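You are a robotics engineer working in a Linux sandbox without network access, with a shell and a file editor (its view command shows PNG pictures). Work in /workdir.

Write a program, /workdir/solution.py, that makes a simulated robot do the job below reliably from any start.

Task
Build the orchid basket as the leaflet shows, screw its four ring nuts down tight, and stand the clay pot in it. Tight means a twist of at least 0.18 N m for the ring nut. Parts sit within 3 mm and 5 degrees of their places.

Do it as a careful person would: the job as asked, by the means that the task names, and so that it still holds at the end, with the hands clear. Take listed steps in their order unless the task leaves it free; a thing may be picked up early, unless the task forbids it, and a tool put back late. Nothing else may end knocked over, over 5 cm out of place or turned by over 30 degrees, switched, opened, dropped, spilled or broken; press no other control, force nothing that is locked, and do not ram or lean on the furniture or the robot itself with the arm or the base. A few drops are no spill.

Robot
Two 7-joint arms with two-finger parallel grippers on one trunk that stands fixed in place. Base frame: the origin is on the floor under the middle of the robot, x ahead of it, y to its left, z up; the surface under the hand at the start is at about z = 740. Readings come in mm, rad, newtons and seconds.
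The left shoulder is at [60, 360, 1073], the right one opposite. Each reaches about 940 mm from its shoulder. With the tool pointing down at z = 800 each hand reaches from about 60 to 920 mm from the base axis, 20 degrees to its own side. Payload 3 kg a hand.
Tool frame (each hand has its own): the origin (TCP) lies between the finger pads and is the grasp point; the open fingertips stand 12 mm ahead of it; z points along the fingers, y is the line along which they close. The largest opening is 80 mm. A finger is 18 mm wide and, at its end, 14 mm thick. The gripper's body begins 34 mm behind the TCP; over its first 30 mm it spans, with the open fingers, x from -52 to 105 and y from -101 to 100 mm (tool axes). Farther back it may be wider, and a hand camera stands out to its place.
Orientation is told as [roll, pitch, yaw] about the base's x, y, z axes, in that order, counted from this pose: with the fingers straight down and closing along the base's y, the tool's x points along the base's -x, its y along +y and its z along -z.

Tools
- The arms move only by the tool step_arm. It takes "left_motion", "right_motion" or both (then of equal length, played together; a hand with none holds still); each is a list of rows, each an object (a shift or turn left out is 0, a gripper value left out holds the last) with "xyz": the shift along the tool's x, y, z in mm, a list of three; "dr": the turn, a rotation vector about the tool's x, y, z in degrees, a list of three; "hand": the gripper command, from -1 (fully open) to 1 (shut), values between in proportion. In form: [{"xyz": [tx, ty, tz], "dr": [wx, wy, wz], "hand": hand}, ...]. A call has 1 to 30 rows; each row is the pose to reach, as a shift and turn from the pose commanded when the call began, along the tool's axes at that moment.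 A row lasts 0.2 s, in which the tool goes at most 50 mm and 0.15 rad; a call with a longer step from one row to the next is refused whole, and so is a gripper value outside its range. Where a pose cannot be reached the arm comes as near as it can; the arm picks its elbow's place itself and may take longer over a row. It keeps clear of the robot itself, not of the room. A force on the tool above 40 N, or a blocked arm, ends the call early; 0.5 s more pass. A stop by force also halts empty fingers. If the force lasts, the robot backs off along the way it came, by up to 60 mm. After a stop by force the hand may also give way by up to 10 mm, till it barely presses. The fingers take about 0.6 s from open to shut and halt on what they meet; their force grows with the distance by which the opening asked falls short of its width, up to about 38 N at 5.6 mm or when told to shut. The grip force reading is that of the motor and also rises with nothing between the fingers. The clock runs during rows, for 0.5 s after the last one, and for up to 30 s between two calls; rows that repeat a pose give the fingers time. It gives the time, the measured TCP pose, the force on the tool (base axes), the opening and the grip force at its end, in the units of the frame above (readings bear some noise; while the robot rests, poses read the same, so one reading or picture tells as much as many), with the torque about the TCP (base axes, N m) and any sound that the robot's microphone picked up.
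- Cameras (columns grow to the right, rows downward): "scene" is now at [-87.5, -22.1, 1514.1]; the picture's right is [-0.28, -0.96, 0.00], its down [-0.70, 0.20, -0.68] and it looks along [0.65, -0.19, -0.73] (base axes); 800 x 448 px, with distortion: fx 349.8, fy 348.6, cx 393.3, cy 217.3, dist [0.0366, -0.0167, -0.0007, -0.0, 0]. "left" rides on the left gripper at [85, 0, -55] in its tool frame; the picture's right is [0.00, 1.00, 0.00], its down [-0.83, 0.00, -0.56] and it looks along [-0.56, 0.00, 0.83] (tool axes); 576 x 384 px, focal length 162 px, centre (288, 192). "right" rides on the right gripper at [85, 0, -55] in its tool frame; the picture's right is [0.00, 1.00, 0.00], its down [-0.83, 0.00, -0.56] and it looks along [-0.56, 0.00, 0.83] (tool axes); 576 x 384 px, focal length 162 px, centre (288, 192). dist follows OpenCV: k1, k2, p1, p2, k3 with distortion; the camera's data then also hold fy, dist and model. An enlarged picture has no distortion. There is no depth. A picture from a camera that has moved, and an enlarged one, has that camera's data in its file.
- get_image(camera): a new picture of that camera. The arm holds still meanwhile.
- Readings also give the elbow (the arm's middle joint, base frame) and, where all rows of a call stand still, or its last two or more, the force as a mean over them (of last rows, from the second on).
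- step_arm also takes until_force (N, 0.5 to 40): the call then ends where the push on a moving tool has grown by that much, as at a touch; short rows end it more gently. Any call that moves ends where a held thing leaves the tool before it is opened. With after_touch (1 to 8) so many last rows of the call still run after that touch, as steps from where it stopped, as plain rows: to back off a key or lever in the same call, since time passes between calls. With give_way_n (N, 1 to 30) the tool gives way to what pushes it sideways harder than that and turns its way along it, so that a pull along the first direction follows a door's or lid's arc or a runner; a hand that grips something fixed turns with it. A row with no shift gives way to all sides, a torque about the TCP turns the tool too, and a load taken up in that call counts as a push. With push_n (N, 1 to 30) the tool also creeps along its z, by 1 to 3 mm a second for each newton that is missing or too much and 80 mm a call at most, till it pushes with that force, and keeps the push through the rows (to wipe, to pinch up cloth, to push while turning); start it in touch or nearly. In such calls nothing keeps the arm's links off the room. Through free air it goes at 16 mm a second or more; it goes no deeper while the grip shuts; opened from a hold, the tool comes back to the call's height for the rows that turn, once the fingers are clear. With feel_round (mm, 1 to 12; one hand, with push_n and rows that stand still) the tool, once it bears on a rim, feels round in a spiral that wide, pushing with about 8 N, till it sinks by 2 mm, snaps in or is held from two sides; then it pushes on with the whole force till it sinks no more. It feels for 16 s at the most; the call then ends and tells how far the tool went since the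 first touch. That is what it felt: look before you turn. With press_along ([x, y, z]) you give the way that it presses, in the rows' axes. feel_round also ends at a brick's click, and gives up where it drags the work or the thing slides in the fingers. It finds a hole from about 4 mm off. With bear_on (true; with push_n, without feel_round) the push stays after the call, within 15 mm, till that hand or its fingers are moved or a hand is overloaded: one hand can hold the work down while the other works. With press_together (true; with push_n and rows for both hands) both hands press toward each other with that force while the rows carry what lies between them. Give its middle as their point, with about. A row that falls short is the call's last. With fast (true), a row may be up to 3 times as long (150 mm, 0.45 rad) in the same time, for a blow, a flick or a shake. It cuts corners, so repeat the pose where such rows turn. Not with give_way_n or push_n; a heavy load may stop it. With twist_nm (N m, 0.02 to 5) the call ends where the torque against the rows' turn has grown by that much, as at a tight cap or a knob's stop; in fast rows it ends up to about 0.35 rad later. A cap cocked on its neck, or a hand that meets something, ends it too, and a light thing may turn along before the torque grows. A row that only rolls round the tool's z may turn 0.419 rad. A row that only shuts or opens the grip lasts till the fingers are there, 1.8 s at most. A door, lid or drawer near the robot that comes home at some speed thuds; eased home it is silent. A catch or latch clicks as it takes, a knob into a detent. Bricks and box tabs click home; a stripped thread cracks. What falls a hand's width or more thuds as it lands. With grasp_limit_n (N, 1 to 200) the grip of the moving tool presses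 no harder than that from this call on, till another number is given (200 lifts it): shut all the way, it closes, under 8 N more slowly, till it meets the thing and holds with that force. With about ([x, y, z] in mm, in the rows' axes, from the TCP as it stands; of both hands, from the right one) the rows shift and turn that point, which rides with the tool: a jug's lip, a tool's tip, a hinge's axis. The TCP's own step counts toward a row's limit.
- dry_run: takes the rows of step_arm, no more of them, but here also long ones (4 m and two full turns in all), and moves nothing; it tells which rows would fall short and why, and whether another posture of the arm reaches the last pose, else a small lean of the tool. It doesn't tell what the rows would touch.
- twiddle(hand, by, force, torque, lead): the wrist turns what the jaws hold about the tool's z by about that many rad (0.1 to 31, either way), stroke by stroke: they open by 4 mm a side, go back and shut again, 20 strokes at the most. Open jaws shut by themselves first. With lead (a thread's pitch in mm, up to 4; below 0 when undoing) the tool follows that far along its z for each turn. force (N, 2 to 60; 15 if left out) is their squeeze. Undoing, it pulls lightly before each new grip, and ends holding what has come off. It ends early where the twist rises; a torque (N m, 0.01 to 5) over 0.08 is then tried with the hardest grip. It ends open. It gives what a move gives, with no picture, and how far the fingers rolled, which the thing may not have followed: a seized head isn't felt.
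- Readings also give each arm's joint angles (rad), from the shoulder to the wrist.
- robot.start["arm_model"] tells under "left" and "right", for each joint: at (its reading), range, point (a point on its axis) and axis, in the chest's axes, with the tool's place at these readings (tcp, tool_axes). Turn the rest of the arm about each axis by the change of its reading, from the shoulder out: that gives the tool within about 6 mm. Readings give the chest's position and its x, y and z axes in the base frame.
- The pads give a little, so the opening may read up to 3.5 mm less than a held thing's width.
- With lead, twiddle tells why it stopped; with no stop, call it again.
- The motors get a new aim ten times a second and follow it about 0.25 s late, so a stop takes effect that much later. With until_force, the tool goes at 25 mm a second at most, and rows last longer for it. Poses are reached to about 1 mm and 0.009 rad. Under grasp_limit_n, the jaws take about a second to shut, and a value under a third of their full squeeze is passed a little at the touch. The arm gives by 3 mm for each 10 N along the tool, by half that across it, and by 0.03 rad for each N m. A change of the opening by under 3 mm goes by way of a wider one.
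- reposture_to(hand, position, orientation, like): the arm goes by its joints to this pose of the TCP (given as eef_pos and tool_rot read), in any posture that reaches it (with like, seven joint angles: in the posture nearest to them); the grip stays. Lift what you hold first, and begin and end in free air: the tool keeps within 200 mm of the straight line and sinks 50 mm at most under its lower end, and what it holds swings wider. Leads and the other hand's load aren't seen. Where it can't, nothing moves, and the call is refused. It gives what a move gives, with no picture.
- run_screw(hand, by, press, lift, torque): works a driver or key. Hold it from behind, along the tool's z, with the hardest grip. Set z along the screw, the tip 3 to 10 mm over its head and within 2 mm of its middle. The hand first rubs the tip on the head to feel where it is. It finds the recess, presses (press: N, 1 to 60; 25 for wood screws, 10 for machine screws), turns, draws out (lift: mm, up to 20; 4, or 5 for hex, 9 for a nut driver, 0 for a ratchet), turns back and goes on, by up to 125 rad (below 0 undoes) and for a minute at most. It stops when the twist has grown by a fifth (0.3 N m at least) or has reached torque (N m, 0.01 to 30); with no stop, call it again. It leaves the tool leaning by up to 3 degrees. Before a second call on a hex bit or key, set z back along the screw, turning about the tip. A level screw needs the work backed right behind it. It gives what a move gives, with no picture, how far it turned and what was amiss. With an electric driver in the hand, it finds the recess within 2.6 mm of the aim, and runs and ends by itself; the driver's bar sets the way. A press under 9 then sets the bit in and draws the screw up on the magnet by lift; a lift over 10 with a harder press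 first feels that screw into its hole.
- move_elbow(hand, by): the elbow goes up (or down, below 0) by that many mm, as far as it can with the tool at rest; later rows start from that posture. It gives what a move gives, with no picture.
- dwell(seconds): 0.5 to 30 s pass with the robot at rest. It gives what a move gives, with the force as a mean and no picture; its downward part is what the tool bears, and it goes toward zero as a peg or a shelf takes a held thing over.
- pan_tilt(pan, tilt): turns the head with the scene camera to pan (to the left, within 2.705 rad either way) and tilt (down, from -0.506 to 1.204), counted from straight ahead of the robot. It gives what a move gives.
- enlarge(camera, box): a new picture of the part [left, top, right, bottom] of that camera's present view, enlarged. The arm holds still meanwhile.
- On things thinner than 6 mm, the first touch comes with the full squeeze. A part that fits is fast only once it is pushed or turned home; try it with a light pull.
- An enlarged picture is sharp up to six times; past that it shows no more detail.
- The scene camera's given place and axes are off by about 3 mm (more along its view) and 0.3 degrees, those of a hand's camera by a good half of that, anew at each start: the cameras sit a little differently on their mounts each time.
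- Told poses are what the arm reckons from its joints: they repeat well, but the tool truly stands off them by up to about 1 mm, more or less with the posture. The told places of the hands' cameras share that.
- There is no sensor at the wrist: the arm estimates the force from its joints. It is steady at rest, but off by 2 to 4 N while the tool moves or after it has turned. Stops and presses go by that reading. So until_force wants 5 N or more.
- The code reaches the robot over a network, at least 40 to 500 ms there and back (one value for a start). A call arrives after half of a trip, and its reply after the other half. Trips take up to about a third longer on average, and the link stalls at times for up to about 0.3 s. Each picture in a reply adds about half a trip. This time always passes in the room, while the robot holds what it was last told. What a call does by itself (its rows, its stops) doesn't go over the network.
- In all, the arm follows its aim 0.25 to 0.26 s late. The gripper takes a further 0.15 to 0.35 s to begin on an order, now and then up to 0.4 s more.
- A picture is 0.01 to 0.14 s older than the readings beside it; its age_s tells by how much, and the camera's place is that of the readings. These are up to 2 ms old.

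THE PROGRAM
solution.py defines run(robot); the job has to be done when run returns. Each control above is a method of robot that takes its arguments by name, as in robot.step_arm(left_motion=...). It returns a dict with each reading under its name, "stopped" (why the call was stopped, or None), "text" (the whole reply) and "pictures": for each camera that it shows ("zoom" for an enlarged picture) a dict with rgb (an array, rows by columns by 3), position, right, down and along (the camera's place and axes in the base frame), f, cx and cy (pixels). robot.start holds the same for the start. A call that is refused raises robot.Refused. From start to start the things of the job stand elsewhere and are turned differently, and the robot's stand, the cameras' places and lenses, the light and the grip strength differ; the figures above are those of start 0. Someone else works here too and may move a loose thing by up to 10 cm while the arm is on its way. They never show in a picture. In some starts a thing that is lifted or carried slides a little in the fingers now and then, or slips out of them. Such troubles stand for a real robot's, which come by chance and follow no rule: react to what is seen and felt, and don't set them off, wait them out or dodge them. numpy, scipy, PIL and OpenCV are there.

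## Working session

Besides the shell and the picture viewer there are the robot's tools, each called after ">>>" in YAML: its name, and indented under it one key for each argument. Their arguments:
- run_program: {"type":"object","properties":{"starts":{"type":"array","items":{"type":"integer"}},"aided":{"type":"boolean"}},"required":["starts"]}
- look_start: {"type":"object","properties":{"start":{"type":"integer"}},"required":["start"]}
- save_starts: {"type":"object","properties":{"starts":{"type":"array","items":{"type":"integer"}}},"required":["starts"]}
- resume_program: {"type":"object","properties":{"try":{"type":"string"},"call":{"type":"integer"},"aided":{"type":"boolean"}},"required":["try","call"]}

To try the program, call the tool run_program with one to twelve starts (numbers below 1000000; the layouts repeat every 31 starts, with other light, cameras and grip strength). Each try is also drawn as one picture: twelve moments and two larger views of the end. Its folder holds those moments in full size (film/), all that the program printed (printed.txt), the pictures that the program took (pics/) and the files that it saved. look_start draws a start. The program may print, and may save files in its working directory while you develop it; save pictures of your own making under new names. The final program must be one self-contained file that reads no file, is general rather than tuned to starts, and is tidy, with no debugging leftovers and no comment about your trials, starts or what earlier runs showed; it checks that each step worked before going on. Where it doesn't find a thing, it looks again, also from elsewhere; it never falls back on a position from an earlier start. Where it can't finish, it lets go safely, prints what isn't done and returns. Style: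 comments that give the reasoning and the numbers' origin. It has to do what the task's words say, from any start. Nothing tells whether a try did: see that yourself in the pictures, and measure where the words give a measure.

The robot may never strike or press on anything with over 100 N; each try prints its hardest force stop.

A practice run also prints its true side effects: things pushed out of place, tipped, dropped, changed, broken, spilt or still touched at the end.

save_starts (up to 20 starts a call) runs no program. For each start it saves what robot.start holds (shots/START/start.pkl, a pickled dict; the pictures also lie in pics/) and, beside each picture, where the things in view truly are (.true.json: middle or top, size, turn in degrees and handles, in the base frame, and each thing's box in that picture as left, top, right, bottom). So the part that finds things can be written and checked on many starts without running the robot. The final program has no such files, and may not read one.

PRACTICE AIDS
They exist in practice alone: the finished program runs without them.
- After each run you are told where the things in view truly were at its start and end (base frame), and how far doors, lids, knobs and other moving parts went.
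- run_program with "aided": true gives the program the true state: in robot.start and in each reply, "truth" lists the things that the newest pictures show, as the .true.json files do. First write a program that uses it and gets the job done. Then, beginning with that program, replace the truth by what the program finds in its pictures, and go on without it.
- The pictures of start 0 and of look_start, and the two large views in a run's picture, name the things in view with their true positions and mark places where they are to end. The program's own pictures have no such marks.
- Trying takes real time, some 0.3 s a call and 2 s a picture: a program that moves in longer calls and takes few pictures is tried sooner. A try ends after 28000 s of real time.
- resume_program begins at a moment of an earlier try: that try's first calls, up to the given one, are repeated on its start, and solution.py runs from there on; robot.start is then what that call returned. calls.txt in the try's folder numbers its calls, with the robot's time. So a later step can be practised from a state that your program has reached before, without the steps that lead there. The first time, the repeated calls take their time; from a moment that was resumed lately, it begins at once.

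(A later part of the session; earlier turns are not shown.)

```bash
cd /workdir && ls dev dev/src && wc -l dev/src/*.py && cat dev/hooks.py dev/trace.py dev/build.sh
```

```text
dev:
b2.py
base.py
build.sh
dbg.py
dbg2.py
e1.py
e2.py
e3.py
e4.py
e5.py
e6.py
e7.py
e8.py
e9.py
hooks.py
hv.py
kin.py
lay.py
lib.py
mock.py
mont.py
o1.py
show.sh
src
t1.py
t2.py
t3.py
t4.py
t5.py
t6.py
t7.py
t8.py
top.py
trace.py
x1.py

dev/src:
00_head.py
10_fit.py
15_boxes.py
20_survey.py
30_arm.py
35_grasps.py
40_plan.py
50_hands.py
60_job.py
   77 dev/src/00_head.py
  258 dev/src/10_fit.py
   53 dev/src/15_boxes.py
  355 dev/src/20_survey.py
  264 dev/src/30_arm.py
  102 dev/src/35_grasps.py
  290 dev/src/40_plan.py
  186 dev/src/50_hands.py
  327 dev/src/60_job.py
 1912 total


# ======== development hooks
import pickle, time, traceback
np.set_printoptions(precision=1, suppress=True, linewidth=200)
def log(*a):
    with open('log.txt', 'a') as f: print(*a, file=f)
def short(T): return np.r_[T[:3, 3], np.degrees(Rotation.from_matrix(T[:3, :3]).as_euler('xyz'))].round(1)
class Spy:
    def __init__(s, robot):
        s.r, s.start, s.Refused, s.n, s.truth, s.last = robot, robot.start, robot.Refused, 0, robot.start.get('truth') or [], robot.start
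    def __getattr__(s, name):
        def call(**kw):
            s.n += 1
            r = s.last = getattr(s.r, name)(**kw)
            if r.get('truth'): s.truth = r['truth']
            side = 'left' if 'left_motion' in kw or kw.get('hand') == 'left' or kw.get('camera') == 'left' else 'right'
            extra = [l for l in r['text'].split('\n') if any(w in l for w in ('sound', 'hear', 'thud', 'crack', 'short'))]
            if name == 'enlarge':
                pickle.dump(dict(pic=r['pictures']['zoom'], truth=r.get('truth'), pos=r[side + '_eef_pos'], rot=r[side + '_tool_rot'], opening=r[side + '_opening']), open(f'p{s.n}.pkl', 'wb'))
            with open('calls.log', 'a') as f:
                print(s.n, r.get('clock'), name, side[0], len(kw.get(side + '_motion', ())), {k: v for k, v in kw.items() if k in ('until_force', 'push_n', 'twist_nm')} or '', np.array(r[side + '_eef_pos']), np.degrees(r[side + '_tool_rot']).round(1), 'o', r[side + '_opening'], 'F', np.array(r[side + '_ft_force']), 'Tz', r[side + '_ft_torque'][2], (r['stopped'] or '')[:150], extra or '', file=f)
            return r
        return call
_run, _fit = run, fit
STATE = {}
def fit(view, shape, frame, span):
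    out = _fit(view, shape, frame, span)
    if not STATE.get('quiet'): STATE.setdefault('fits', []).append(out)
    return out
def near_truth(frame, word):
    T = [t for t in STATE['spy'].truth if word in t['name']]
    if not T: return ''
    t = min(T, key=lambda t: math.hypot(*(np.array(t['centre'][:2]) - frame[:2, 3])))
    return f"d{(frame[:3, 3] - t['centre']).round(1)} dyaw {wrap(math.degrees(yaw_of(frame)) - t['yaw'], 180):.1f} tilt {t.get('tilt')}"
WORD = dict(dark='dark', pale='pale', nut='nut', pot='pot', floor='basket')
def best(): 
    f = STATE.get('fits') or [(np.eye(4), 0)]; return max(f, key=lambda r: r[1])
def wrapm(cls, name, before=None, after=None):
    f = getattr(cls, name)
    def g(self, *a, **k):
        STATE['fits'] = []; t = time.time()
        if before: log(STATE['spy'].n, name, before(self, *a, **k))
        try: r = f(self, *a, **k)
        except Exception as e:
            if not getattr(e, 'seen', 0):
                e.seen = 1; log(STATE['spy'].n, '!!', name, repr(e)[:300], 'q', round(best()[1], 2), short(best()[0]))
                if not isinstance(e, Trouble): log(traceback.format_exc())
            raise
        if after: log(STATE['spy'].n, '  ', name, after(self, r, *a, **k))
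        return r
    setattr(cls, name, g)
for n in ('site_basket', 'calibrate', 'add_slat', 'add_nut', 'tighten', 'add_pot', 'centre_pot', 'free_hands'):
    def bef(s):
        pickle.dump(dict(scene=s.scene.__dict__ | {'parts': [(p.kind, p.frame) for p in s.scene.parts]}, errs=[a.camera_error for a in s.arms], job={k: v for k, v in s.__dict__.items() if k not in ('arms', 'scene', 'planner', 'refused')}), open(f"st{STATE['spy'].n}.pkl", 'wb'))
        return f"t={STATE['spy'].last.get('clock')} real {time.time() - STATE['t0']:.0f}"
    wrapm(Job, n, bef, (lambda s, r: [a.camera_error for a in s.arms]) if n == 'calibrate' else None)
wrapm(Hands, 'survey', None, lambda s, r: {k: len(s.scene.loose(k)) for k in IN_HAND})
wrapm(Hands, 'carry_out', lambda s, m: f"{m.arm.side[0]} {m.part.kind} {short(m.part.frame)[[0, 1, 5]]} o{m.grasp.opening:.0f} tilt {math.degrees(math.acos(min(1, -m.tool()[2, 2]))):.0f} {'' if m.spot is None else short(m.spot)[[0, 1, 5]]}")
wrapm(Hands, 'look_round', None, lambda s, r, a, p: near_truth(p.frame, WORD[p.kind]) + f" q {max([q for f, q in STATE['fits'] if gap(f, p.frame) < 3] + [0]):.2f}")
wrapm(Hands, 'find_held', None, lambda s, r, a, v: f"{short(a.held @ DOWN)} q {best()[1]:.2f} " + near_truth(a.tool @ a.held, WORD[a.part.kind]))
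wrapm(Job, 'look_at_basket', None, lambda s, r, *a: f"q {best()[1]:.2f} " + near_truth(s.scene.basket, 'basket'))
wrapm(Job, 'find_nut', None, lambda s, r, *a: f"q {best()[1]:.2f} z {r[2, 3]:.1f} " + near_truth(r, 'nut'))
wrapm(Job, 'turn_nut', None, lambda s, r, a, *k: f"{r} open {a.opening}")
def run(robot):
    STATE['spy'], STATE['t0'] = Spy(robot), time.time()
    job = Job(STATE['spy'])
    if RESUME:
        d = pickle.loads(bytes.fromhex(RESUME)); job.scene.__dict__.update(d['scene']); job.scene.parts = [Part(k, f) for k, f in job.scene.parts]; job.__dict__.update(d['job'])
        for a, e in zip(job.arms, d['errs']): a.camera_error = e
    if STOP:
        nxt = job.next_step
        job.next_step = lambda: None if eval(STOP, {'job': job, 'n': STATE['spy'].n, 'S': job.scene}) else nxt()
    job.work()
    log('end real', round(time.time() - STATE['t0']))
# usage: build.sh [stop expression] [state pickle]
cd /workdir/dev; (cat src/*.py hooks.py; echo "STOP = '''$1'''"; echo "RESUME = '$( [ -n "$2" ] && python -c "import sys;print(open('$2','rb').read().hex())")'"; cat trace.py) > ../solution.py; python -m py_compile ../solution.py
```

```bash
cd /workdir && cat dev/src/00_head.py dev/src/10_fit.py
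```

```text
"""Build the orchid basket: ten slats on four rods, four ring nuts, the clay pot.

The hand cameras survey the table, and every part is found by fitting the edges of
its known shape to a picture.  The basket floor is first carried to a place that
both arms reach.  Each part is then looked at again just before it is picked up,
and measured in the hand, in one picture with the rods, just before it is put on.

Lengths are in mm and angles in rad.  A pose is a 4 x 4 matrix.
"""
import copy
import functools
import itertools
import math

import cv2
import numpy as np
from scipy import ndimage
from scipy.spatial.transform import Rotation

# ---------------------------------------------------------------- the kit's sizes
TABLE = 740.0               # height of the work surface, from the task
SLAT = np.array([80.0, 9.0, 8.0])   # half sizes of a slat, and of a floor runner
PITCH = 66.0                # rods and slat holes lie this far from the middle
FLOOR_TOP = 24.0            # runner (16) and boards (8)
ROD_TOP = 105.0             # rod tips over the table
STACK_TOP = 96.0            # runner and five layers of 16: where the nuts seat
NUT_HEIGHT, RING_AT = 42.0, 25.5    # a nut, and its ring's middle over its base
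POT_HEIGHT, POT_RADIUS = 90.0, 50.0
# The leaflet's order, bottom to top.  Dark slats lie along the floor boards.
LAYERS = ('dark', 'pale', 'dark', 'pale', 'dark')
RODS = PITCH * np.array([[1, 1, 0], [1, -1, 0], [-1, -1, 0], [-1, 1, 0]])
UP = np.array([0.0, 0.0, 1.0])


class Trouble(Exception):
    """A step did not work; the caller looks again and has another go."""


# ---------------------------------------------------------------- poses
def pose(xyz=(0, 0, 0), turn=(0, 0, 0)):
    """The pose of a shift and a rotation vector."""
    matrix = np.eye(4)
    matrix[:3, :3] = Rotation.from_rotvec(turn).as_matrix()
    matrix[:3, 3] = xyz
    return matrix


def flat(x, y, z, yaw):
    """The pose of something that stands upright."""
    return pose((x, y, z), (0, 0, yaw))


def apply(matrix, points):
    return np.asarray(points, float) @ matrix[:3, :3].T + matrix[:3, 3]


def inverse(matrix):
    return np.linalg.inv(matrix)


def yaw_of(matrix):
    return math.atan2(matrix[1, 0], matrix[0, 0])


def turn_of(matrix):
    return Rotation.from_matrix(matrix[:3, :3]).as_rotvec()


def wrap(angle, period=2 * math.pi):
    return (angle + period / 2) % period - period / 2


def gap(a, b):
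    """The level distance between two poses."""
    return math.hypot(*(a[:2, 3] - b[:2, 3]))


# ---------------------------------------------------------------- shapes
def corners(middle, half):
    return np.array(list(itertools.product((-1, 1), repeat=3))) * half + middle


def circle(radius, middle, count=24):
    angle = np.linspace(0, 2 * math.pi, count + 1)
    return radius * np.stack([np.cos(angle), np.sin(angle), 0 * angle], 1) + middle


def lathe(profile, middle=(0, 0, 0), count=24):
    """Points of a round body, from its (radius, height) pairs."""
    return np.vstack([circle(r, z * UP + middle, count) for r, z in profile])


class Shape:
    """What a camera sees of a thing, in the thing's own frame.

    bodies: corner points of convex bodies, each with a flag that says whether
    it is yellower than what lies behind it; their outlines are edges.
    lines: creases and holes.  rings: (middle line, tube radius).
    boxes: (middle, half sizes) of what hides the edges behind it.
    """

    def __init__(self):
        self.bodies, self.lines, self.rings, self.boxes = [], [], [], []

    def add_box(self, middle, half, warm=False):
        points = corners(middle, half)
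        self.bodies.append((points, warm))
        self.lines.append(points[[1, 3, 7, 5, 1]])
        self.boxes.append((middle, half))
        return self

    def points(self):
        return np.vstack([body for body, _ in self.bodies] + self.lines
                         + [line for line, _ in self.rings])


def slat_shape(warm=True):
    """A slat about its middle; its holes are chamfered to 9 mm."""
    shape = Shape().add_box((0, 0, 0), SLAT, warm)
    shape.lines += [circle(4.5, (x, 0, SLAT[2])) for x in (-PITCH, PITCH)]
    return shape


def nut_shape():
    """A ring nut over the middle of its base, with the ring in its xz plane."""
    shape = Shape()
    base = [(9.8, 0), (9.8, 7.5), (7, 12)]
    shape.bodies.append((lathe(base, count=32), True))
    shape.lines += [circle(radius, height * UP) for radius, height in base[1:]]
    ring = circle(12.5, (0, 0, 0), 40)[:, [0, 2, 1]] + RING_AT * UP
    shape.rings.append((ring, 3.0))
    shape.boxes += [((0, 0, 4), (6.5, 6.5, 4))] + [(at, (2.3, 2.6, 2.3)) for at in ring[1::2]]
    return shape


def pot_shape():
    """The pot over the middle of its foot: a cone with a collar, 5 mm thick."""
    shape = Shape()
    collar = [(POT_RADIUS - 1, 71), (POT_RADIUS, POT_HEIGHT)]
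    shape.bodies += [(lathe([(34, 0), (44.5, 71)], count=48), True),
                     (lathe(collar, count=48), True)]
    shape.lines += [circle(r, POT_HEIGHT * UP, 48) for r in (POT_RADIUS, POT_RADIUS - 5)]
    shape.boxes += [((0, 0, 81), half) for half in ((44, 20, 8), (34, 34, 8), (20, 44, 8))]
    shape.boxes += [((0, 0, 36), (23, 23, 36))]
    return shape


def slat_place(layer, side):
    """Where a slat belongs, in the basket's frame (x along the runners)."""
    height = 16 * layer + 24
    if layer % 2:
        return flat(0, side * PITCH, height, 0)
    return flat(side * PITCH, 0, height, math.pi / 2)


def basket_shape(slats=(), wood=True):
    """The floor with the given (layer, side) slats; without wood, its rods only."""
    shape = Shape()
    for y in (-PITCH, PITCH):
        shape.add_box((0, y, SLAT[2]), SLAT)
    for x in (-39, -13, 13, 39):
        shape.add_box((x, 0, FLOOR_TOP - 4), (9, 75, 4))
    for layer, side in slats:
        shape.add_box(slat_place(layer, side)[:3, 3], SLAT[[0, 1, 2] if layer % 2 else [1, 0, 2]])
    if not wood:
        shape.bodies, shape.lines = [], []
    for rod in RODS:
        shape.bodies.append((lathe([(3, 15), (3, ROD_TOP - 1), (2, ROD_TOP)], rod, 16), True))
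    return shape


def hand_boxes(opening):
    """The fingers and the gripper's body in the tool frame, as (middle, half sizes)."""
    boxes = [((0, 0, -72.5), (21, 103, 39.5))]
    for side in (-1, 1):
        boxes += [((0, side * (opening / 2 + 7.25), 2), (9.5, 7.25, 10)),
                  ((0, side * (opening / 2 + 10.5), -14), (10.5, 10.5, 6)),
                  ((0, side * (opening / 2 + 13.5), -27), (11.5, 13.5, 7))]
    return boxes


# ---------------------------------------------------------------- pictures
class View:
    """A picture with its camera, and what is known to stand in its way."""

    def __init__(self, picture, screens=()):
        self.eye = np.array(picture['position'], float)
        self.axes = np.array([picture[name] for name in ('right', 'down', 'along')], float)
        self.focal = picture['f']
        self.centre = np.array([picture['cx'], picture['cy']]) - 0.5
        self.screens = list(screens)        # (pose, boxes)
        self.rgb = picture['rgb']
        # In logarithms, shade moves the brightness only and a colour cast is an offset.
        red, green, blue = cv2.split(np.log(
            cv2.GaussianBlur(self.rgb.astype(np.float32), (0, 0), 0.7) + 12))
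        self.tones = np.dstack([(red + green + blue) / 3, (red + green) / 2 - blue, red - green])
        self.size = np.array(self.rgb.shape[1::-1])

    def project(self, points):
        local = (points - self.eye) @ self.axes.T
        return self.centre + self.focal * local[..., :2] / np.maximum(local[..., 2:], 1)

    def point(self, pixel, height):
        """Where the sight line through a pixel crosses a height."""
        ray = np.append((np.asarray(pixel) - self.centre) / self.focal, 1) @ self.axes
        return self.eye + ray * (height - self.eye[2]) / ray[2]

    def shows(self, points, screens=()):
        """Which points lie in the picture with no known box in front of them."""
        pixels = self.project(points)
        seen = ((pixels > 3) & (pixels < self.size - 4)).all(-1)
        for frame, boxes in list(screens) + self.screens:
            back = inverse(frame)
            middle, half = (np.array(column, float) for column in zip(*boxes))
            start = apply(back, points)[:, None] - middle
            way = apply(back, self.eye) - middle - start + 1e-9
            reach = (half - 0.3) / np.abs(way)     # shrunk: a box's own edges stay seen
            enter, leave = (-start / way - reach).max(2), (-start / way + reach).min(2)
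            seen &= ~((enter < leave) & (leave > 0) & (enter < 1)).any(1)
        return seen


def sample(image, pixels, border=cv2.BORDER_REPLICATE):
    return cv2.remap(image, pixels.astype(np.float32), None, cv2.INTER_LINEAR, borderMode=border)


def edge_points(view, shape, frame):
    """Points on the shape's visible edges, their normals in the picture, their flags."""
    curves = [(apply(frame, line), False) for line in shape.lines]
    for body, warm in shape.bodies:
        body = apply(frame, body)
        hull = cv2.convexHull(view.project(body).astype(np.float32), returnPoints=False)[:, 0]
        curves.append((body[np.append(hull, hull[0])], warm))
    for line, radius in shape.rings:
        line = apply(frame, line)
        out = np.cross(np.gradient(line, axis=0), line - view.eye)
        out *= radius / np.linalg.norm(out, axis=1, keepdims=True)
        curves += [(line + out, True), ((line - out)[::-1], True)]
    lengths = [np.hypot(*np.diff(view.project(curve), axis=0).T) for curve, _ in curves]
    # Some 400 points are plenty; closer than 2 px they tell nothing new.
    spacing = np.clip(sum(min(length.sum(), 1000) for length in lengths) / 400, 2, 8)
    points, normals, flags = [], [], []
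    for (curve, warm), length in zip(curves, lengths):
        run = np.append(0, np.cumsum(length))
        at = np.linspace(0, run[-1], 2 * int(min(run[-1] / spacing, 300) + 4) + 1)[1::2]
        part = np.clip(np.searchsorted(run, at) - 1, 0, len(length) - 1)
        share = (at - run[part]) / (length[part] + 1e-9)
        points.append(curve[part] + share[:, None] * (curve[part + 1] - curve[part]))
        along = np.diff(view.project(curve), axis=0)[part] / (length[part, None] + 1e-9)
        normals.append(along[:, ::-1] * (1, -1))
        flags.append(np.full(len(at), warm))
    points, normals, flags = np.vstack(points), np.vstack(normals), np.concatenate(flags)
    seen = view.shows(points, [(frame, shape.boxes)])
    return points[seen], normals[seen], flags[seen]


class Edges:
    """The picture's edges near a shape's own, searched along the normals."""

    def __init__(self, view, shape, frame, span):
        points, normals, warm = edge_points(view, shape, frame)
        self.count = len(points)
        if self.count < 12:
            return
        # Pixels along the normal for each mm and rad about the shape's own axes.
        depth = (points - view.eye) @ view.axes[2]
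        slant = ((view.project(points) - view.centre) * normals).sum(1) / view.focal
        pull = np.column_stack([normals, -slant]) @ view.axes * (view.focal / depth)[:, None]
        pull = pull @ frame[:3, :3]
        self.rates = np.hstack([pull, np.cross(apply(inverse(frame), points), pull)])
        self.spread = np.linalg.norm(self.rates * span, axis=1)
        self.reach = int(min(self.spread.max() * 1.3, 90)) + 5
        self.steps = np.arange(-self.reach, self.reach + 0.25, 0.5)
        pixels = view.project(points)[:, None] + normals[:, None] * self.steps[:, None]
        along = normals[:, None, ::-1] * (1.2, -1.2)
        tones = sum(sample(view.tones, pixels + k * along) for k in (-1, 0, 1)) / 3
        change = np.zeros_like(tones)
        change[:, 2:-2] = tones[:, 4:] - tones[:, :-4]
        # Colour counts more than brightness, which shadows and highlights change too.
        size = np.linalg.norm(change * (1, 1.5, 2), axis=2)
        # Grain makes about 0.02 over these 2 px, a real edge 0.1 and more.
        strength = size ** 2 / (size ** 2 + 0.07 ** 2)
        yellower = np.clip(0.55 - change[..., 1] / 0.1, 0.25, 1)
        strength = np.where(warm[:, None], strength * yellower, strength)
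        strength *= size >= ndimage.maximum_filter1d(size, 5, axis=1)
        best = np.argsort(-strength, axis=1)[:, :min(12, 2 + self.reach // 2)]
        self.at, self.strength = self.steps[best], np.take_along_axis(strength, best, 1)

    def match(self, moves, width):
        """For each move and edge point: how well an edge agrees, and where it lies."""
        agree = self.strength[:, None] * np.exp(
            -0.5 * ((self.steps[:, None] - self.at[:, None]) / width) ** 2)
        rows = np.arange(self.count)
        cell = np.clip(np.rint((moves @ self.rates.T + self.reach) * 2).astype(int),
                       0, len(self.steps) - 1)
        return agree.max(2)[rows, cell], self.at[rows, agree.argmax(2)[rows, cell]]

    def settle(self, moves, span, widths):
        """Least squares toward the edges that agree, in ever narrower windows."""
        prior = np.diag(1 / np.maximum(span, 1e-6) ** 2)
        for width in widths:
            weight, at = self.match(moves, width)
            weighted = weight[:, :, None] * self.rates
            moves = np.linalg.solve(self.rates.T @ weighted + 4 * prior,
                                    (weighted * at[:, :, None]).sum(1)[..., None])[..., 0]
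        return moves


def fit(view, shape, frame, span):
    """The pose near frame at which the shape's edges meet the picture's, and the
    share of them that do.  span: how far to search along and about its own axes."""
    span = np.array(span, float)
    edges = Edges(view, shape, frame, span)
    if edges.count < 12:
        return frame, 0.0
    moves = np.random.default_rng(0).uniform(-1, 1, (2500, 6)) * span
    width = max(1.5, 0.12 * np.median(edges.spread))
    moves = moves[np.argsort(-edges.match(moves, width)[0].mean(1))[:30]]
    moves = edges.settle(moves, span, np.geomspace(1.3 * width, 1.3, 5))
    move = moves[edges.match(moves, 1.3)[0].mean(1).argmax()]
    frame = frame @ pose(move[:3], move[3:])
    # Outlines change as the shape moves, so they are drawn anew for the last step.
    edges = Edges(view, shape, frame, span / 20)
    if edges.count < 12:
        return frame, 0.0
    moves = edges.settle(np.zeros((1, 6)), span, (2, 1.5, 1, 1))
    return frame @ pose(moves[0, :3], moves[0, 3:]), float(edges.match(moves, 1.3)[0].mean())


def agreement(view, shape, frame):
    """The share of a shape's edges that the picture shows at this very pose."""
    edges = Edges(view, shape, frame, np.zeros(6))
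    return float(edges.match(np.zeros((1, 6)), 1.5)[0].mean()) if edges.count >= 12 else 0.0
```

```bash
cd /workdir && cat dev/src/15_boxes.py dev/src/20_survey.py
```

```text
# ---------------------------------------------------------------- clearances
FAR = 60.0      # gaps wider than this are not worked out


def box_arrays(solids):
    """Middles, axes and half sizes of a list of (pose, half sizes)."""
    frames = np.array([frame for frame, _ in solids])
    return frames[:, :3, 3], frames[:, :3, :3], np.array([half for _, half in solids], float)


def separations(solids, others):
    """The gap between each box and each other one (below 0 they overlap): the
    widest one along their faces' normals and the cross products of their edges."""
    gaps = np.full((len(solids), len(others)), FAR)
    if not gaps.size:
        return gaps
    (middle, axes, half), (middle2, axes2, half2) = box_arrays(solids), box_arrays(others)
    reach, reach2 = ((np.abs(r) * h[:, None]).sum(2) for r, h in ((axes, half), (axes2, half2)))
    a, b = np.nonzero((np.abs(middle[:, None] - middle2) - reach[:, None] - reach2).max(2) < FAR)
    turn = axes[a].transpose(0, 2, 1) @ axes2[b]
    shift = ((middle2[b] - middle[a])[:, None] @ axes[a])[:, 0]
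    size, half, half2 = np.abs(turn), half[a], half2[b]
    first = np.abs(shift) - half - (size * half2[:, None]).sum(2)
    second = np.abs((turn * shift[..., None]).sum(1)) - half2 - (size * half[..., None]).sum(1)
    i, j = [1, 2, 0], [2, 0, 1]
    cross = np.abs(shift[:, j, None] * turn[:, i] - shift[:, i, None] * turn[:, j]) \
        - half[:, i, None] * size[:, j] - half[:, j, None] * size[:, i] \
        - half2[:, None, i] * size[..., j] - half2[:, None, j] * size[..., i]
    length = np.sqrt(np.maximum(1 - turn ** 2, 0))
    cross = np.where(length > 0.05, cross / np.maximum(length, 0.05), -1e3).reshape(-1, 9)
    gaps[a, b] = np.minimum(np.hstack([first, second, cross]).max(1), FAR)
    return gaps


def clearance(solids, others):
    return separations(solids, others).min(initial=FAR)


def clearances(groups, others):
    """The clearance of each of several lists of boxes."""
    gaps = separations([solid for group in groups for solid in group], others).min(1, initial=FAR)
    starts = np.cumsum([0] + [len(group) for group in groups])[:-1]
    return np.minimum.reduceat(gaps, starts) if groups else gaps


def placed(frame, solids):
    return [(frame @ local, half) for local, half in solids]


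def grown(solids, margin):
    return [(frame, np.add(half, margin)) for frame, half in solids]


# ---------------------------------------------------------------- finding things
SHAPES = {'dark': slat_shape(), 'pale': slat_shape(), 'nut': nut_shape(), 'pot': pot_shape(),
          'floor': basket_shape()}
# A true fit explains 0.6 to 0.9 of a shape's edges, a chance one 0.4 at most.
GOOD_FIT = 0.5
LEAN = 0.4                  # a leaflet leans back on its flap by 0.42 to 0.5


class Part:
    """A loose part: its kind, its pose, and how well it was seen."""

    def __init__(self, kind, frame, quality=1.0):
        self.kind, self.frame, self.quality = kind, frame, quality

    def is_slat(self):
        return self.kind in LAYERS

    def solids(self):
        """Boxes round it, as (pose, half sizes)."""
        if self.is_slat():
            return [(self.frame, SLAT)]
        if self.kind == 'floor':
            return floor_solids(self.frame)
        if self.kind == 'nut':
            return [(self.frame @ pose((0, 0, 6)), (9, 9, 6)),
                    (self.frame @ pose((0, 0, RING_AT)), (16, 3, 16))]
        return [(self.frame @ flat(0, 0, POT_HEIGHT / 2, k * math.pi / 4), (POT_RADIUS, 17, 45))
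                for k in range(4)]


def fit_nut(view, frame, reach, height=0):
    """Fit a standing nut, whichever way its ring is turned."""
    return max((fit(view, SHAPES['nut'], frame @ flat(0, 0, 0, k * math.pi / 5),
                    (reach, reach, height, 0, 0, 0.32)) for k in range(-2, 3)), key=lambda r: r[1])


class Plan:
    """A picture redrawn as seen from straight above, for things at one height."""
    CELL = 2.0

    def __init__(self, view, height):
        self.view, self.height = view, height
        rim = np.array([view.point(np.array(corner) * view.size, height)
                        for corner in itertools.product((0, 1), repeat=2)])
        low = np.maximum(rim.min(0)[:2], view.eye[:2] - 520)
        high = np.minimum(rim.max(0)[:2], view.eye[:2] + 520)
        self.x, self.y = (np.arange(a, b, self.CELL) for a, b in zip(low, high))
        self.points = np.stack(np.meshgrid(self.x, self.y, [height], indexing='ij'), -1)[:, :, 0]
        self.pixels = view.project(self.points)
        self.valid = ((self.pixels > 1) & (self.pixels < view.size - 2)).all(-1)

    def draw(self, image):
        return sample(image, self.pixels, cv2.BORDER_CONSTANT)

    def matches(self, mask, template, least, most):
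        """The best (score, x, y, yaw) of a template of (x, y, half x, half y, weight)
        rectangles, each of which counts with the mean of the mask under it."""
        reach = max(math.hypot(abs(x) + dx, abs(y) + dy) for x, y, dx, dy, _ in template)
        axis = np.arange(-int(reach / self.CELL), int(reach / self.CELL) + 1) * self.CELL
        u, v = np.meshgrid(axis, axis, indexing='ij')
        mask = self.draw(mask)
        yaws = np.arange(36) * math.pi / 36
        scores = []
        for yaw in yaws:
            a, b = u * math.cos(yaw) + v * math.sin(yaw), v * math.cos(yaw) - u * math.sin(yaw)
            kernel = np.zeros(u.shape, np.float32)
            for x, y, dx, dy, weight in template:
                inside = (abs(a - x) <= dx) & (abs(b - y) <= dy)
                kernel += inside * np.float32(weight / inside.sum())
            scores.append(cv2.filter2D(mask, -1, kernel, borderType=cv2.BORDER_CONSTANT))
        best, turn = np.max(scores, 0), np.argmax(scores, 0)
        peaks = np.argwhere((best > least) & (best >= cv2.dilate(best, np.ones((15, 15)))))
        return sorted(((best[i, j], self.x[i], self.y[j], yaws[turn[i, j]]) for i, j in peaks),
                      reverse=True)[:most]


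class Sighting:
    """The search for the kit's parts in one picture of the table."""

    def __init__(self, view):
        self.view = view
        # The grey table fills most of any picture, so its tones are the medians.
        self.table = np.median(view.tones[::4, ::4].reshape(-1, 3), 0)
        self.light, self.yellow, self.red = cv2.split(view.tones - self.table)
        # Wood is 0.15 to 0.45 yellower than the table; where the light burns pale
        # wood white, it still is a narrow bright strip.
        strips = cv2.morphologyEx(self.light, cv2.MORPH_TOPHAT, np.ones((31, 31)))
        strips *= view.rgb[..., 1] > 215
        self.wood = np.clip(np.maximum(self.yellow / 0.2, strips / 0.15), 0, 1)
        # Brass is 0.3 to 0.7 more yellow than red, wood 0.27 at most.
        self.brass = np.clip((self.yellow - self.red - 0.26) / 0.1, 0, 1)

    def leave_out(self, solids):
        """Search no more where these boxes stand."""
        free = 1 - outline(self.view, solids, 3)
        self.wood, self.brass = self.wood * free, self.brass * free

    def slat_kind(self, frame):
        """Dark wood is as red as it is yellow; pale wood is yellower, or brighter."""
        points = apply(frame, [(x, y, SLAT[2]) for x in range(-55, 56, 5) for y in (-4, 4)])
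        points = points[self.view.shows(points)]
        if not len(points):
            return None
        tones = sample(self.view.tones, self.view.project(points)[None])[0] - self.table
        light, yellow, red = np.median(tones, 0)
        return 'dark' if red > 0.6 * yellow and red > 0.1 + 0.1 * light else 'pale'

    def slats(self):
        template = [(0, 0, 76, 7, 1), (0, 20, 76, 3, -0.3), (0, -20, 76, 3, -0.3),
                    (91, 0, 5, 7, -0.2), (-91, 0, 5, 7, -0.2)]
        found = []
        for _, x, y, yaw in Plan(self.view, TABLE + 10).matches(self.wood, template, 0.45, 20):
            frame, quality = fit(self.view, SHAPES['pale'], flat(x, y, TABLE + SLAT[2], yaw),
                                 (14, 6, 0, 0, 0, 0.07))
            kind = self.slat_kind(frame)
            seen = self.view.shows(apply(frame, np.linspace(-1, 1, 20)[:, None] * (80, 0, 0))).mean()
            if quality > GOOD_FIT and seen > 0.7 and self.holes_up(frame):
                found.append(Part(kind, frame, quality * (0.5 + 0.5 * seen)))
        return found

    def holes_up(self, frame):
        """Whether a slat shows a hole on top at each end that is in view: a hole is
        darker than the wood beside it by 1 or so, the wood's grain by 0.15."""
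        depths = []
        for x in (-PITCH, PITCH):
            hole = apply(frame, [(x + dx, dy, SLAT[2]) for dx in (-2, 0, 2) for dy in (-2, 0, 2)])
            wood = apply(frame, [(x + dx, dy, SLAT[2]) for dx in (-9, 9) for dy in (-3, 0, 3)])
            if self.view.shows(wood).all():
                hole, wood = (sample(self.light, self.view.project(points)[None])
                              for points in (hole, wood))
                depths.append(np.abs(hole - np.median(wood)).max())
        return bool(depths) and min(depths) > 0.25

    def spots(self, mask, height, size, least):
        """Places at a height where a mask is densest over about this size."""
        plan = Plan(self.view, height)
        dense = cv2.GaussianBlur(plan.draw(mask), (0, 0), size / 3 / plan.CELL)
        window = np.ones((int(size / plan.CELL) | 1,) * 2)
        peaks = np.argwhere((dense > least) & (dense >= cv2.dilate(dense, window)))
        return [plan.points[i, j, :2] for i, j in sorted(peaks, key=lambda p: -dense[p[0], p[1]])]

    def nuts(self):
        found = [Part('nut', *fit_nut(self.view, flat(x, y, TABLE, 0), 8))
                 for x, y in self.spots(self.brass, TABLE + 20, 24, 0.1)[:8]]
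        return [nut for nut in found if nut.quality > GOOD_FIT]

    def pots(self):
        clay = np.clip((self.red - 0.36) / 0.08, 0, 1)      # clay 0.55, dark wood 0.35 at most
        found = [Part('pot', *fit(self.view, SHAPES['pot'], flat(x, y, TABLE, 0), (22, 22, 0, 0, 0, 0)))
                 for x, y in self.spots(clay, TABLE + 65, 80, 0.5)[:2]]
        return [pot for pot in found if pot.quality > GOOD_FIT]

    def parts(self):
        return self.slats() + self.nuts() + self.pots()

    def basket(self, slats, before):
        """The pose of the basket with these slats on it, and the quality of the fit."""
        template = [(0, 0, 48, 75, 0.5), (0, 66, 80, 8, 0.25), (0, -66, 80, 8, 0.25),
                    (0, 98, 80, 6, -0.25), (0, -98, 80, 6, -0.25)]
        if slats:
            template += [(98, 0, 6, 80, -0.25), (-98, 0, 6, 80, -0.25)]
        else:
            template += [(68, 0, 12, 45, -0.25), (-68, 0, 12, 45, -0.25)]
        plan = Plan(self.view, TABLE + 20 + 4 * len(slats))
        shape, fits = basket_shape(slats), [(np.eye(4), 0.0)]
        for _, x, y, yaw in plan.matches(self.wood, template, 0.3, 3):
            if slats:       # its outline then no longer tells its four sides apart
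                yaw = yaw_of(before) + wrap(yaw - yaw_of(before), math.pi / 2)
            fits.append(fit(self.view, shape, flat(x, y, TABLE, yaw), (16, 16, 0, 0, 0, 0.12)))
        return max(fits, key=lambda result: result[1])


def basket_solid(frame, height=ROD_TOP):
    return frame @ pose((0, 0, height / 2)), (80, 80, height / 2)


def floor_solids(frame):
    """The bare floor and its rods."""
    return [basket_solid(frame, FLOOR_TOP)] + \
        [(frame @ pose(rod + UP * ROD_TOP / 2), (3, 3, ROD_TOP / 2)) for rod in RODS]


def outline(view, solids, margin):
    """A mask of the pixels that these boxes cover."""
    mask = np.zeros(view.size[::-1], np.float32)
    for frame, half in solids:
        points = apply(frame, corners((0, 0, 0), np.add(half, margin)))
        if ((points - view.eye) @ view.axes[2]).min() > 10:
            hull = cv2.convexHull(np.rint(view.project(points)).astype(np.int32))
            cv2.fillConvexPoly(mask, hull, 1)
    return mask


def step_along(image, axis, near, far):
    """The mean over cells near to far ahead, less that over those behind."""
    kernel = np.zeros(2 * far + 1)
    kernel[far + near:], kernel[:far - near + 1] = 1, -1
    return ndimage.correlate1d(image, kernel / (far - near + 1), axis=axis, mode='nearest')


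def find_leaflets(sight, plan, hidden, behind_pot, nearest):
    """A leaflet's foot is a long sharp step from the table to brighter, grey paper."""
    light = plan.draw(sight.light)
    grey = plan.valid & ~hidden & (np.abs(plan.draw(sight.yellow)) < 0.2)
    ink = (plan.draw(sight.yellow) > 0.2) & ~ndimage.binary_dilation(hidden, iterations=2)
    rise = step_along(light, 0, 1, 2)
    foot = cv2.erode(grey.astype(np.uint8), np.ones((7, 1))) & (plan.x > nearest)[:, None]
    foot &= (rise > 0.1) & (rise > 0.4 * step_along(light, 0, 8, 12)) & (step_along(light, 0, 3, 14) > 0.08)
    foot = cv2.morphologyEx(foot, cv2.MORPH_OPEN, np.ones((1, 9)))
    labels, count = ndimage.label(cv2.dilate(foot, np.ones((3, 21))))   # rods break the line
    solids = []
    for label in range(1, count + 1):
        x, y = plan.points[(labels == label) & (foot > 0)][:, :2].T
        if np.ptp(y) < 50:
            continue
        slope, offset = np.polyfit(y, x, 1)
        ends = [y.min(), y.max()]
        # Unlike a shadow's edge, it has drawings behind it, over a tenth of the paper.
        back = plan.x[:, None] - offset - slope * plan.y
        paper = (back > 8) & (back < 64) & (plan.y > ends[0]) & (plan.y < ends[1]) & plan.valid
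        column, row = plan.view.project(np.array([x.mean(), y.mean(), TABLE])).astype(int)
        if abs(slope) > 0.25 or (paper & ink).sum() < 0.05 * paper.sum() \
                or outline(plan.view, solids, 0)[row, column]:
            continue
        for end, way in enumerate((-1, 1)):     # an end behind the pot may lie further on
            for _ in range(8):
                ends[end] += 5 * way * behind_pot[np.abs(plan.x - offset - slope * ends[end]).argmin(),
                                                  np.abs(plan.y - ends[end] - 8 * way).argmin()]
        middle = np.mean(ends)
        base = flat(offset + slope * middle, middle, TABLE, -math.atan(slope))
        solids.append((base @ pose(turn=(0, LEAN, 0)) @ pose((50, 0, 150)),
                       (50, np.ptp(ends) / 2 + 3, 150)))
    return solids


def find_border(sight, plan, hidden, axis, limit):
    """The place, below limit on this axis, of the strongest long step in tone, where a
    wall or the floor begins, and its size.  Shadows are neither long nor coloured."""
    tones = np.where((plan.valid & ~hidden)[..., None], plan.draw(sight.view.tones), np.nan)
    step = np.abs(step_along(tones[..., 1], axis, 2, 6)) + 0.1 * np.abs(step_along(tones[..., 0], axis, 1, 2))
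    step = np.moveaxis(step, axis, 0)
    places = (plan.x, plan.y)[axis]
    rows = np.flatnonzero((np.isfinite(step).sum(1) > 50) & (places < limit))
    if not len(rows):
        return 0.0, 0.0
    sizes = np.nanmedian(step[rows], 1)
    return sizes.max(), places[rows[sizes.argmax()]]


def find_strangers(sight, plan, hidden):
    """Boxes round all that is coloured and not ours.  From above, a thing seems to
    stretch away from the camera by as much as it is tall, which bounds its height."""
    odd = np.maximum(np.abs(plan.draw(sight.yellow)), np.abs(plan.draw(sight.red))) > 0.22
    odd = cv2.morphologyEx((odd & plan.valid & ~hidden).astype(np.uint8), cv2.MORPH_OPEN, np.ones((3, 3)))
    labels, count = ndimage.label(odd)
    eye, solids = sight.view.eye, []
    for label in range(1, count + 1):
        points = plan.points[labels == label][:, :2]
        if len(points) < 25:
            continue
        away = np.hypot(*(points - eye[:2]).T)
        middle, size, angle = cv2.minAreaRect(points.astype(np.float32))
        # Little that lies on a table is much taller than it is wide.
        height = min((eye[2] - TABLE) * (1 - away.min() / away.max()), 1.5 * min(size), 140)
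        solids.append((flat(*middle, TABLE + height / 2, math.radians(angle)),
                       (size[0] / 2, size[1] / 2, height / 2)))
    return solids


class Scene:
    """All that is known of the table."""

    def __init__(self):
        self.parts = []         # loose parts
        self.basket = None      # the floor's pose
        self.slats = []         # (layer, side) of the slats that are on
        self.nuts = []          # numbers of the rods that have their nut
        self.potted = False     # whether the pot is in
        self.leaflets, self.strangers = [], []      # boxes that must not be touched
        self.wall = None        # y of the wall on the right
        self.front = None       # x from which on the table is known to bear

    def add(self, parts):
        """Take in parts; of two sightings in one place the better one stays."""
        kept = []
        for part in sorted(self.parts + parts, key=lambda part: -part.quality):
            inside = self.basket is not None and \
                np.abs(apply(inverse(self.basket), part.frame[:3, 3])[:2]).max() < 78
            spare = sum(other.kind == part.kind for other in kept) >= self.to_place(part.kind)
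            if not (inside or spare or any(same_place(part, other) for other in kept)):
                kept.append(part)
        self.parts = kept

    def basket_solids(self):
        if self.basket is None:
            return []
        solids = floor_solids(self.basket)
        solids += [(self.basket @ slat_place(*place), SLAT) for place in self.slats]
        solids += Part('pot', raised(self.basket, FLOOR_TOP)).solids() * self.potted
        return solids + [(self.basket @ pose(RODS[rod] + UP * (STACK_TOP + 21)), (15, 15, 21))
                         for rod in self.nuts]

    def to_place(self, kind):
        """How many parts of a kind are not on the basket yet."""
        if kind in LAYERS:
            return 2 * LAYERS.count(kind) - sum(LAYERS[layer] == kind for layer, _ in self.slats)
        return len(RODS) - len(self.nuts) if kind == 'nut' else 1 - self.potted

    def loose(self, kind):
        return [part for part in self.parts if part.kind == kind]

    def survey(self, views):
        """Find the basket and the parts anew, and the first time their surroundings."""
        sights = [Sighting(view) for view in views]
        frame, quality = max((sight.basket(self.slats, self.basket) for sight in sights),
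                             key=lambda result: result[1])
        if quality > GOOD_FIT:
            self.basket = frame
        for sight in sights:
            sight.leave_out(self.basket_solids() + self.leaflets + self.strangers)
        self.parts = []
        self.add([part for sight in sights for part in sight.parts()])
        if self.wall is None and self.basket is not None:
            self.survey_room(sights)

    def survey_room(self, sights):
        ours = [solid for part in self.parts for solid in part.solids()]
        ours += floor_solids(self.basket)
        plans = [(sight, Plan(sight.view, TABLE)) for sight in sights]
        walls, fronts = [], []
        for sight, plan in plans:
            hidden = plan.draw(outline(sight.view, ours, 2)) > 0
            pot = outline(sight.view, [box for pot in self.loose('pot') for box in pot.solids()], 0)
            self.leaflets += find_leaflets(sight, plan, hidden, plan.draw(pot) > 0,
                                           self.basket[0, 3] + 60)
            walls.append(find_border(sight, plan, hidden, 1, -450))
            fronts.append(find_border(sight, plan, hidden, 0, 400))
        # A wall is about 0.1 yellower than the table, the floor more; grain makes 0.02.
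        size, self.wall = max(walls)
        if size < 0.04:
            self.wall = min(plan.y[0] for _, plan in plans)
        size, self.front = max(fronts)
        if size < 0.06:
            self.front = min(plan.x[0] for _, plan in plans)
        for sight, plan in plans:
            hidden = plan.draw(outline(sight.view, ours + self.leaflets, 8)) > 0
            hidden |= (plan.x < self.front + 6)[:, None] | (plan.y < self.wall + 12)
            self.strangers += find_strangers(sight, plan, hidden)


def same_place(part, other):
    """Whether two sightings overlap, so that they cannot both be true."""
    return clearance(part.solids(), other.solids()) < -4
```

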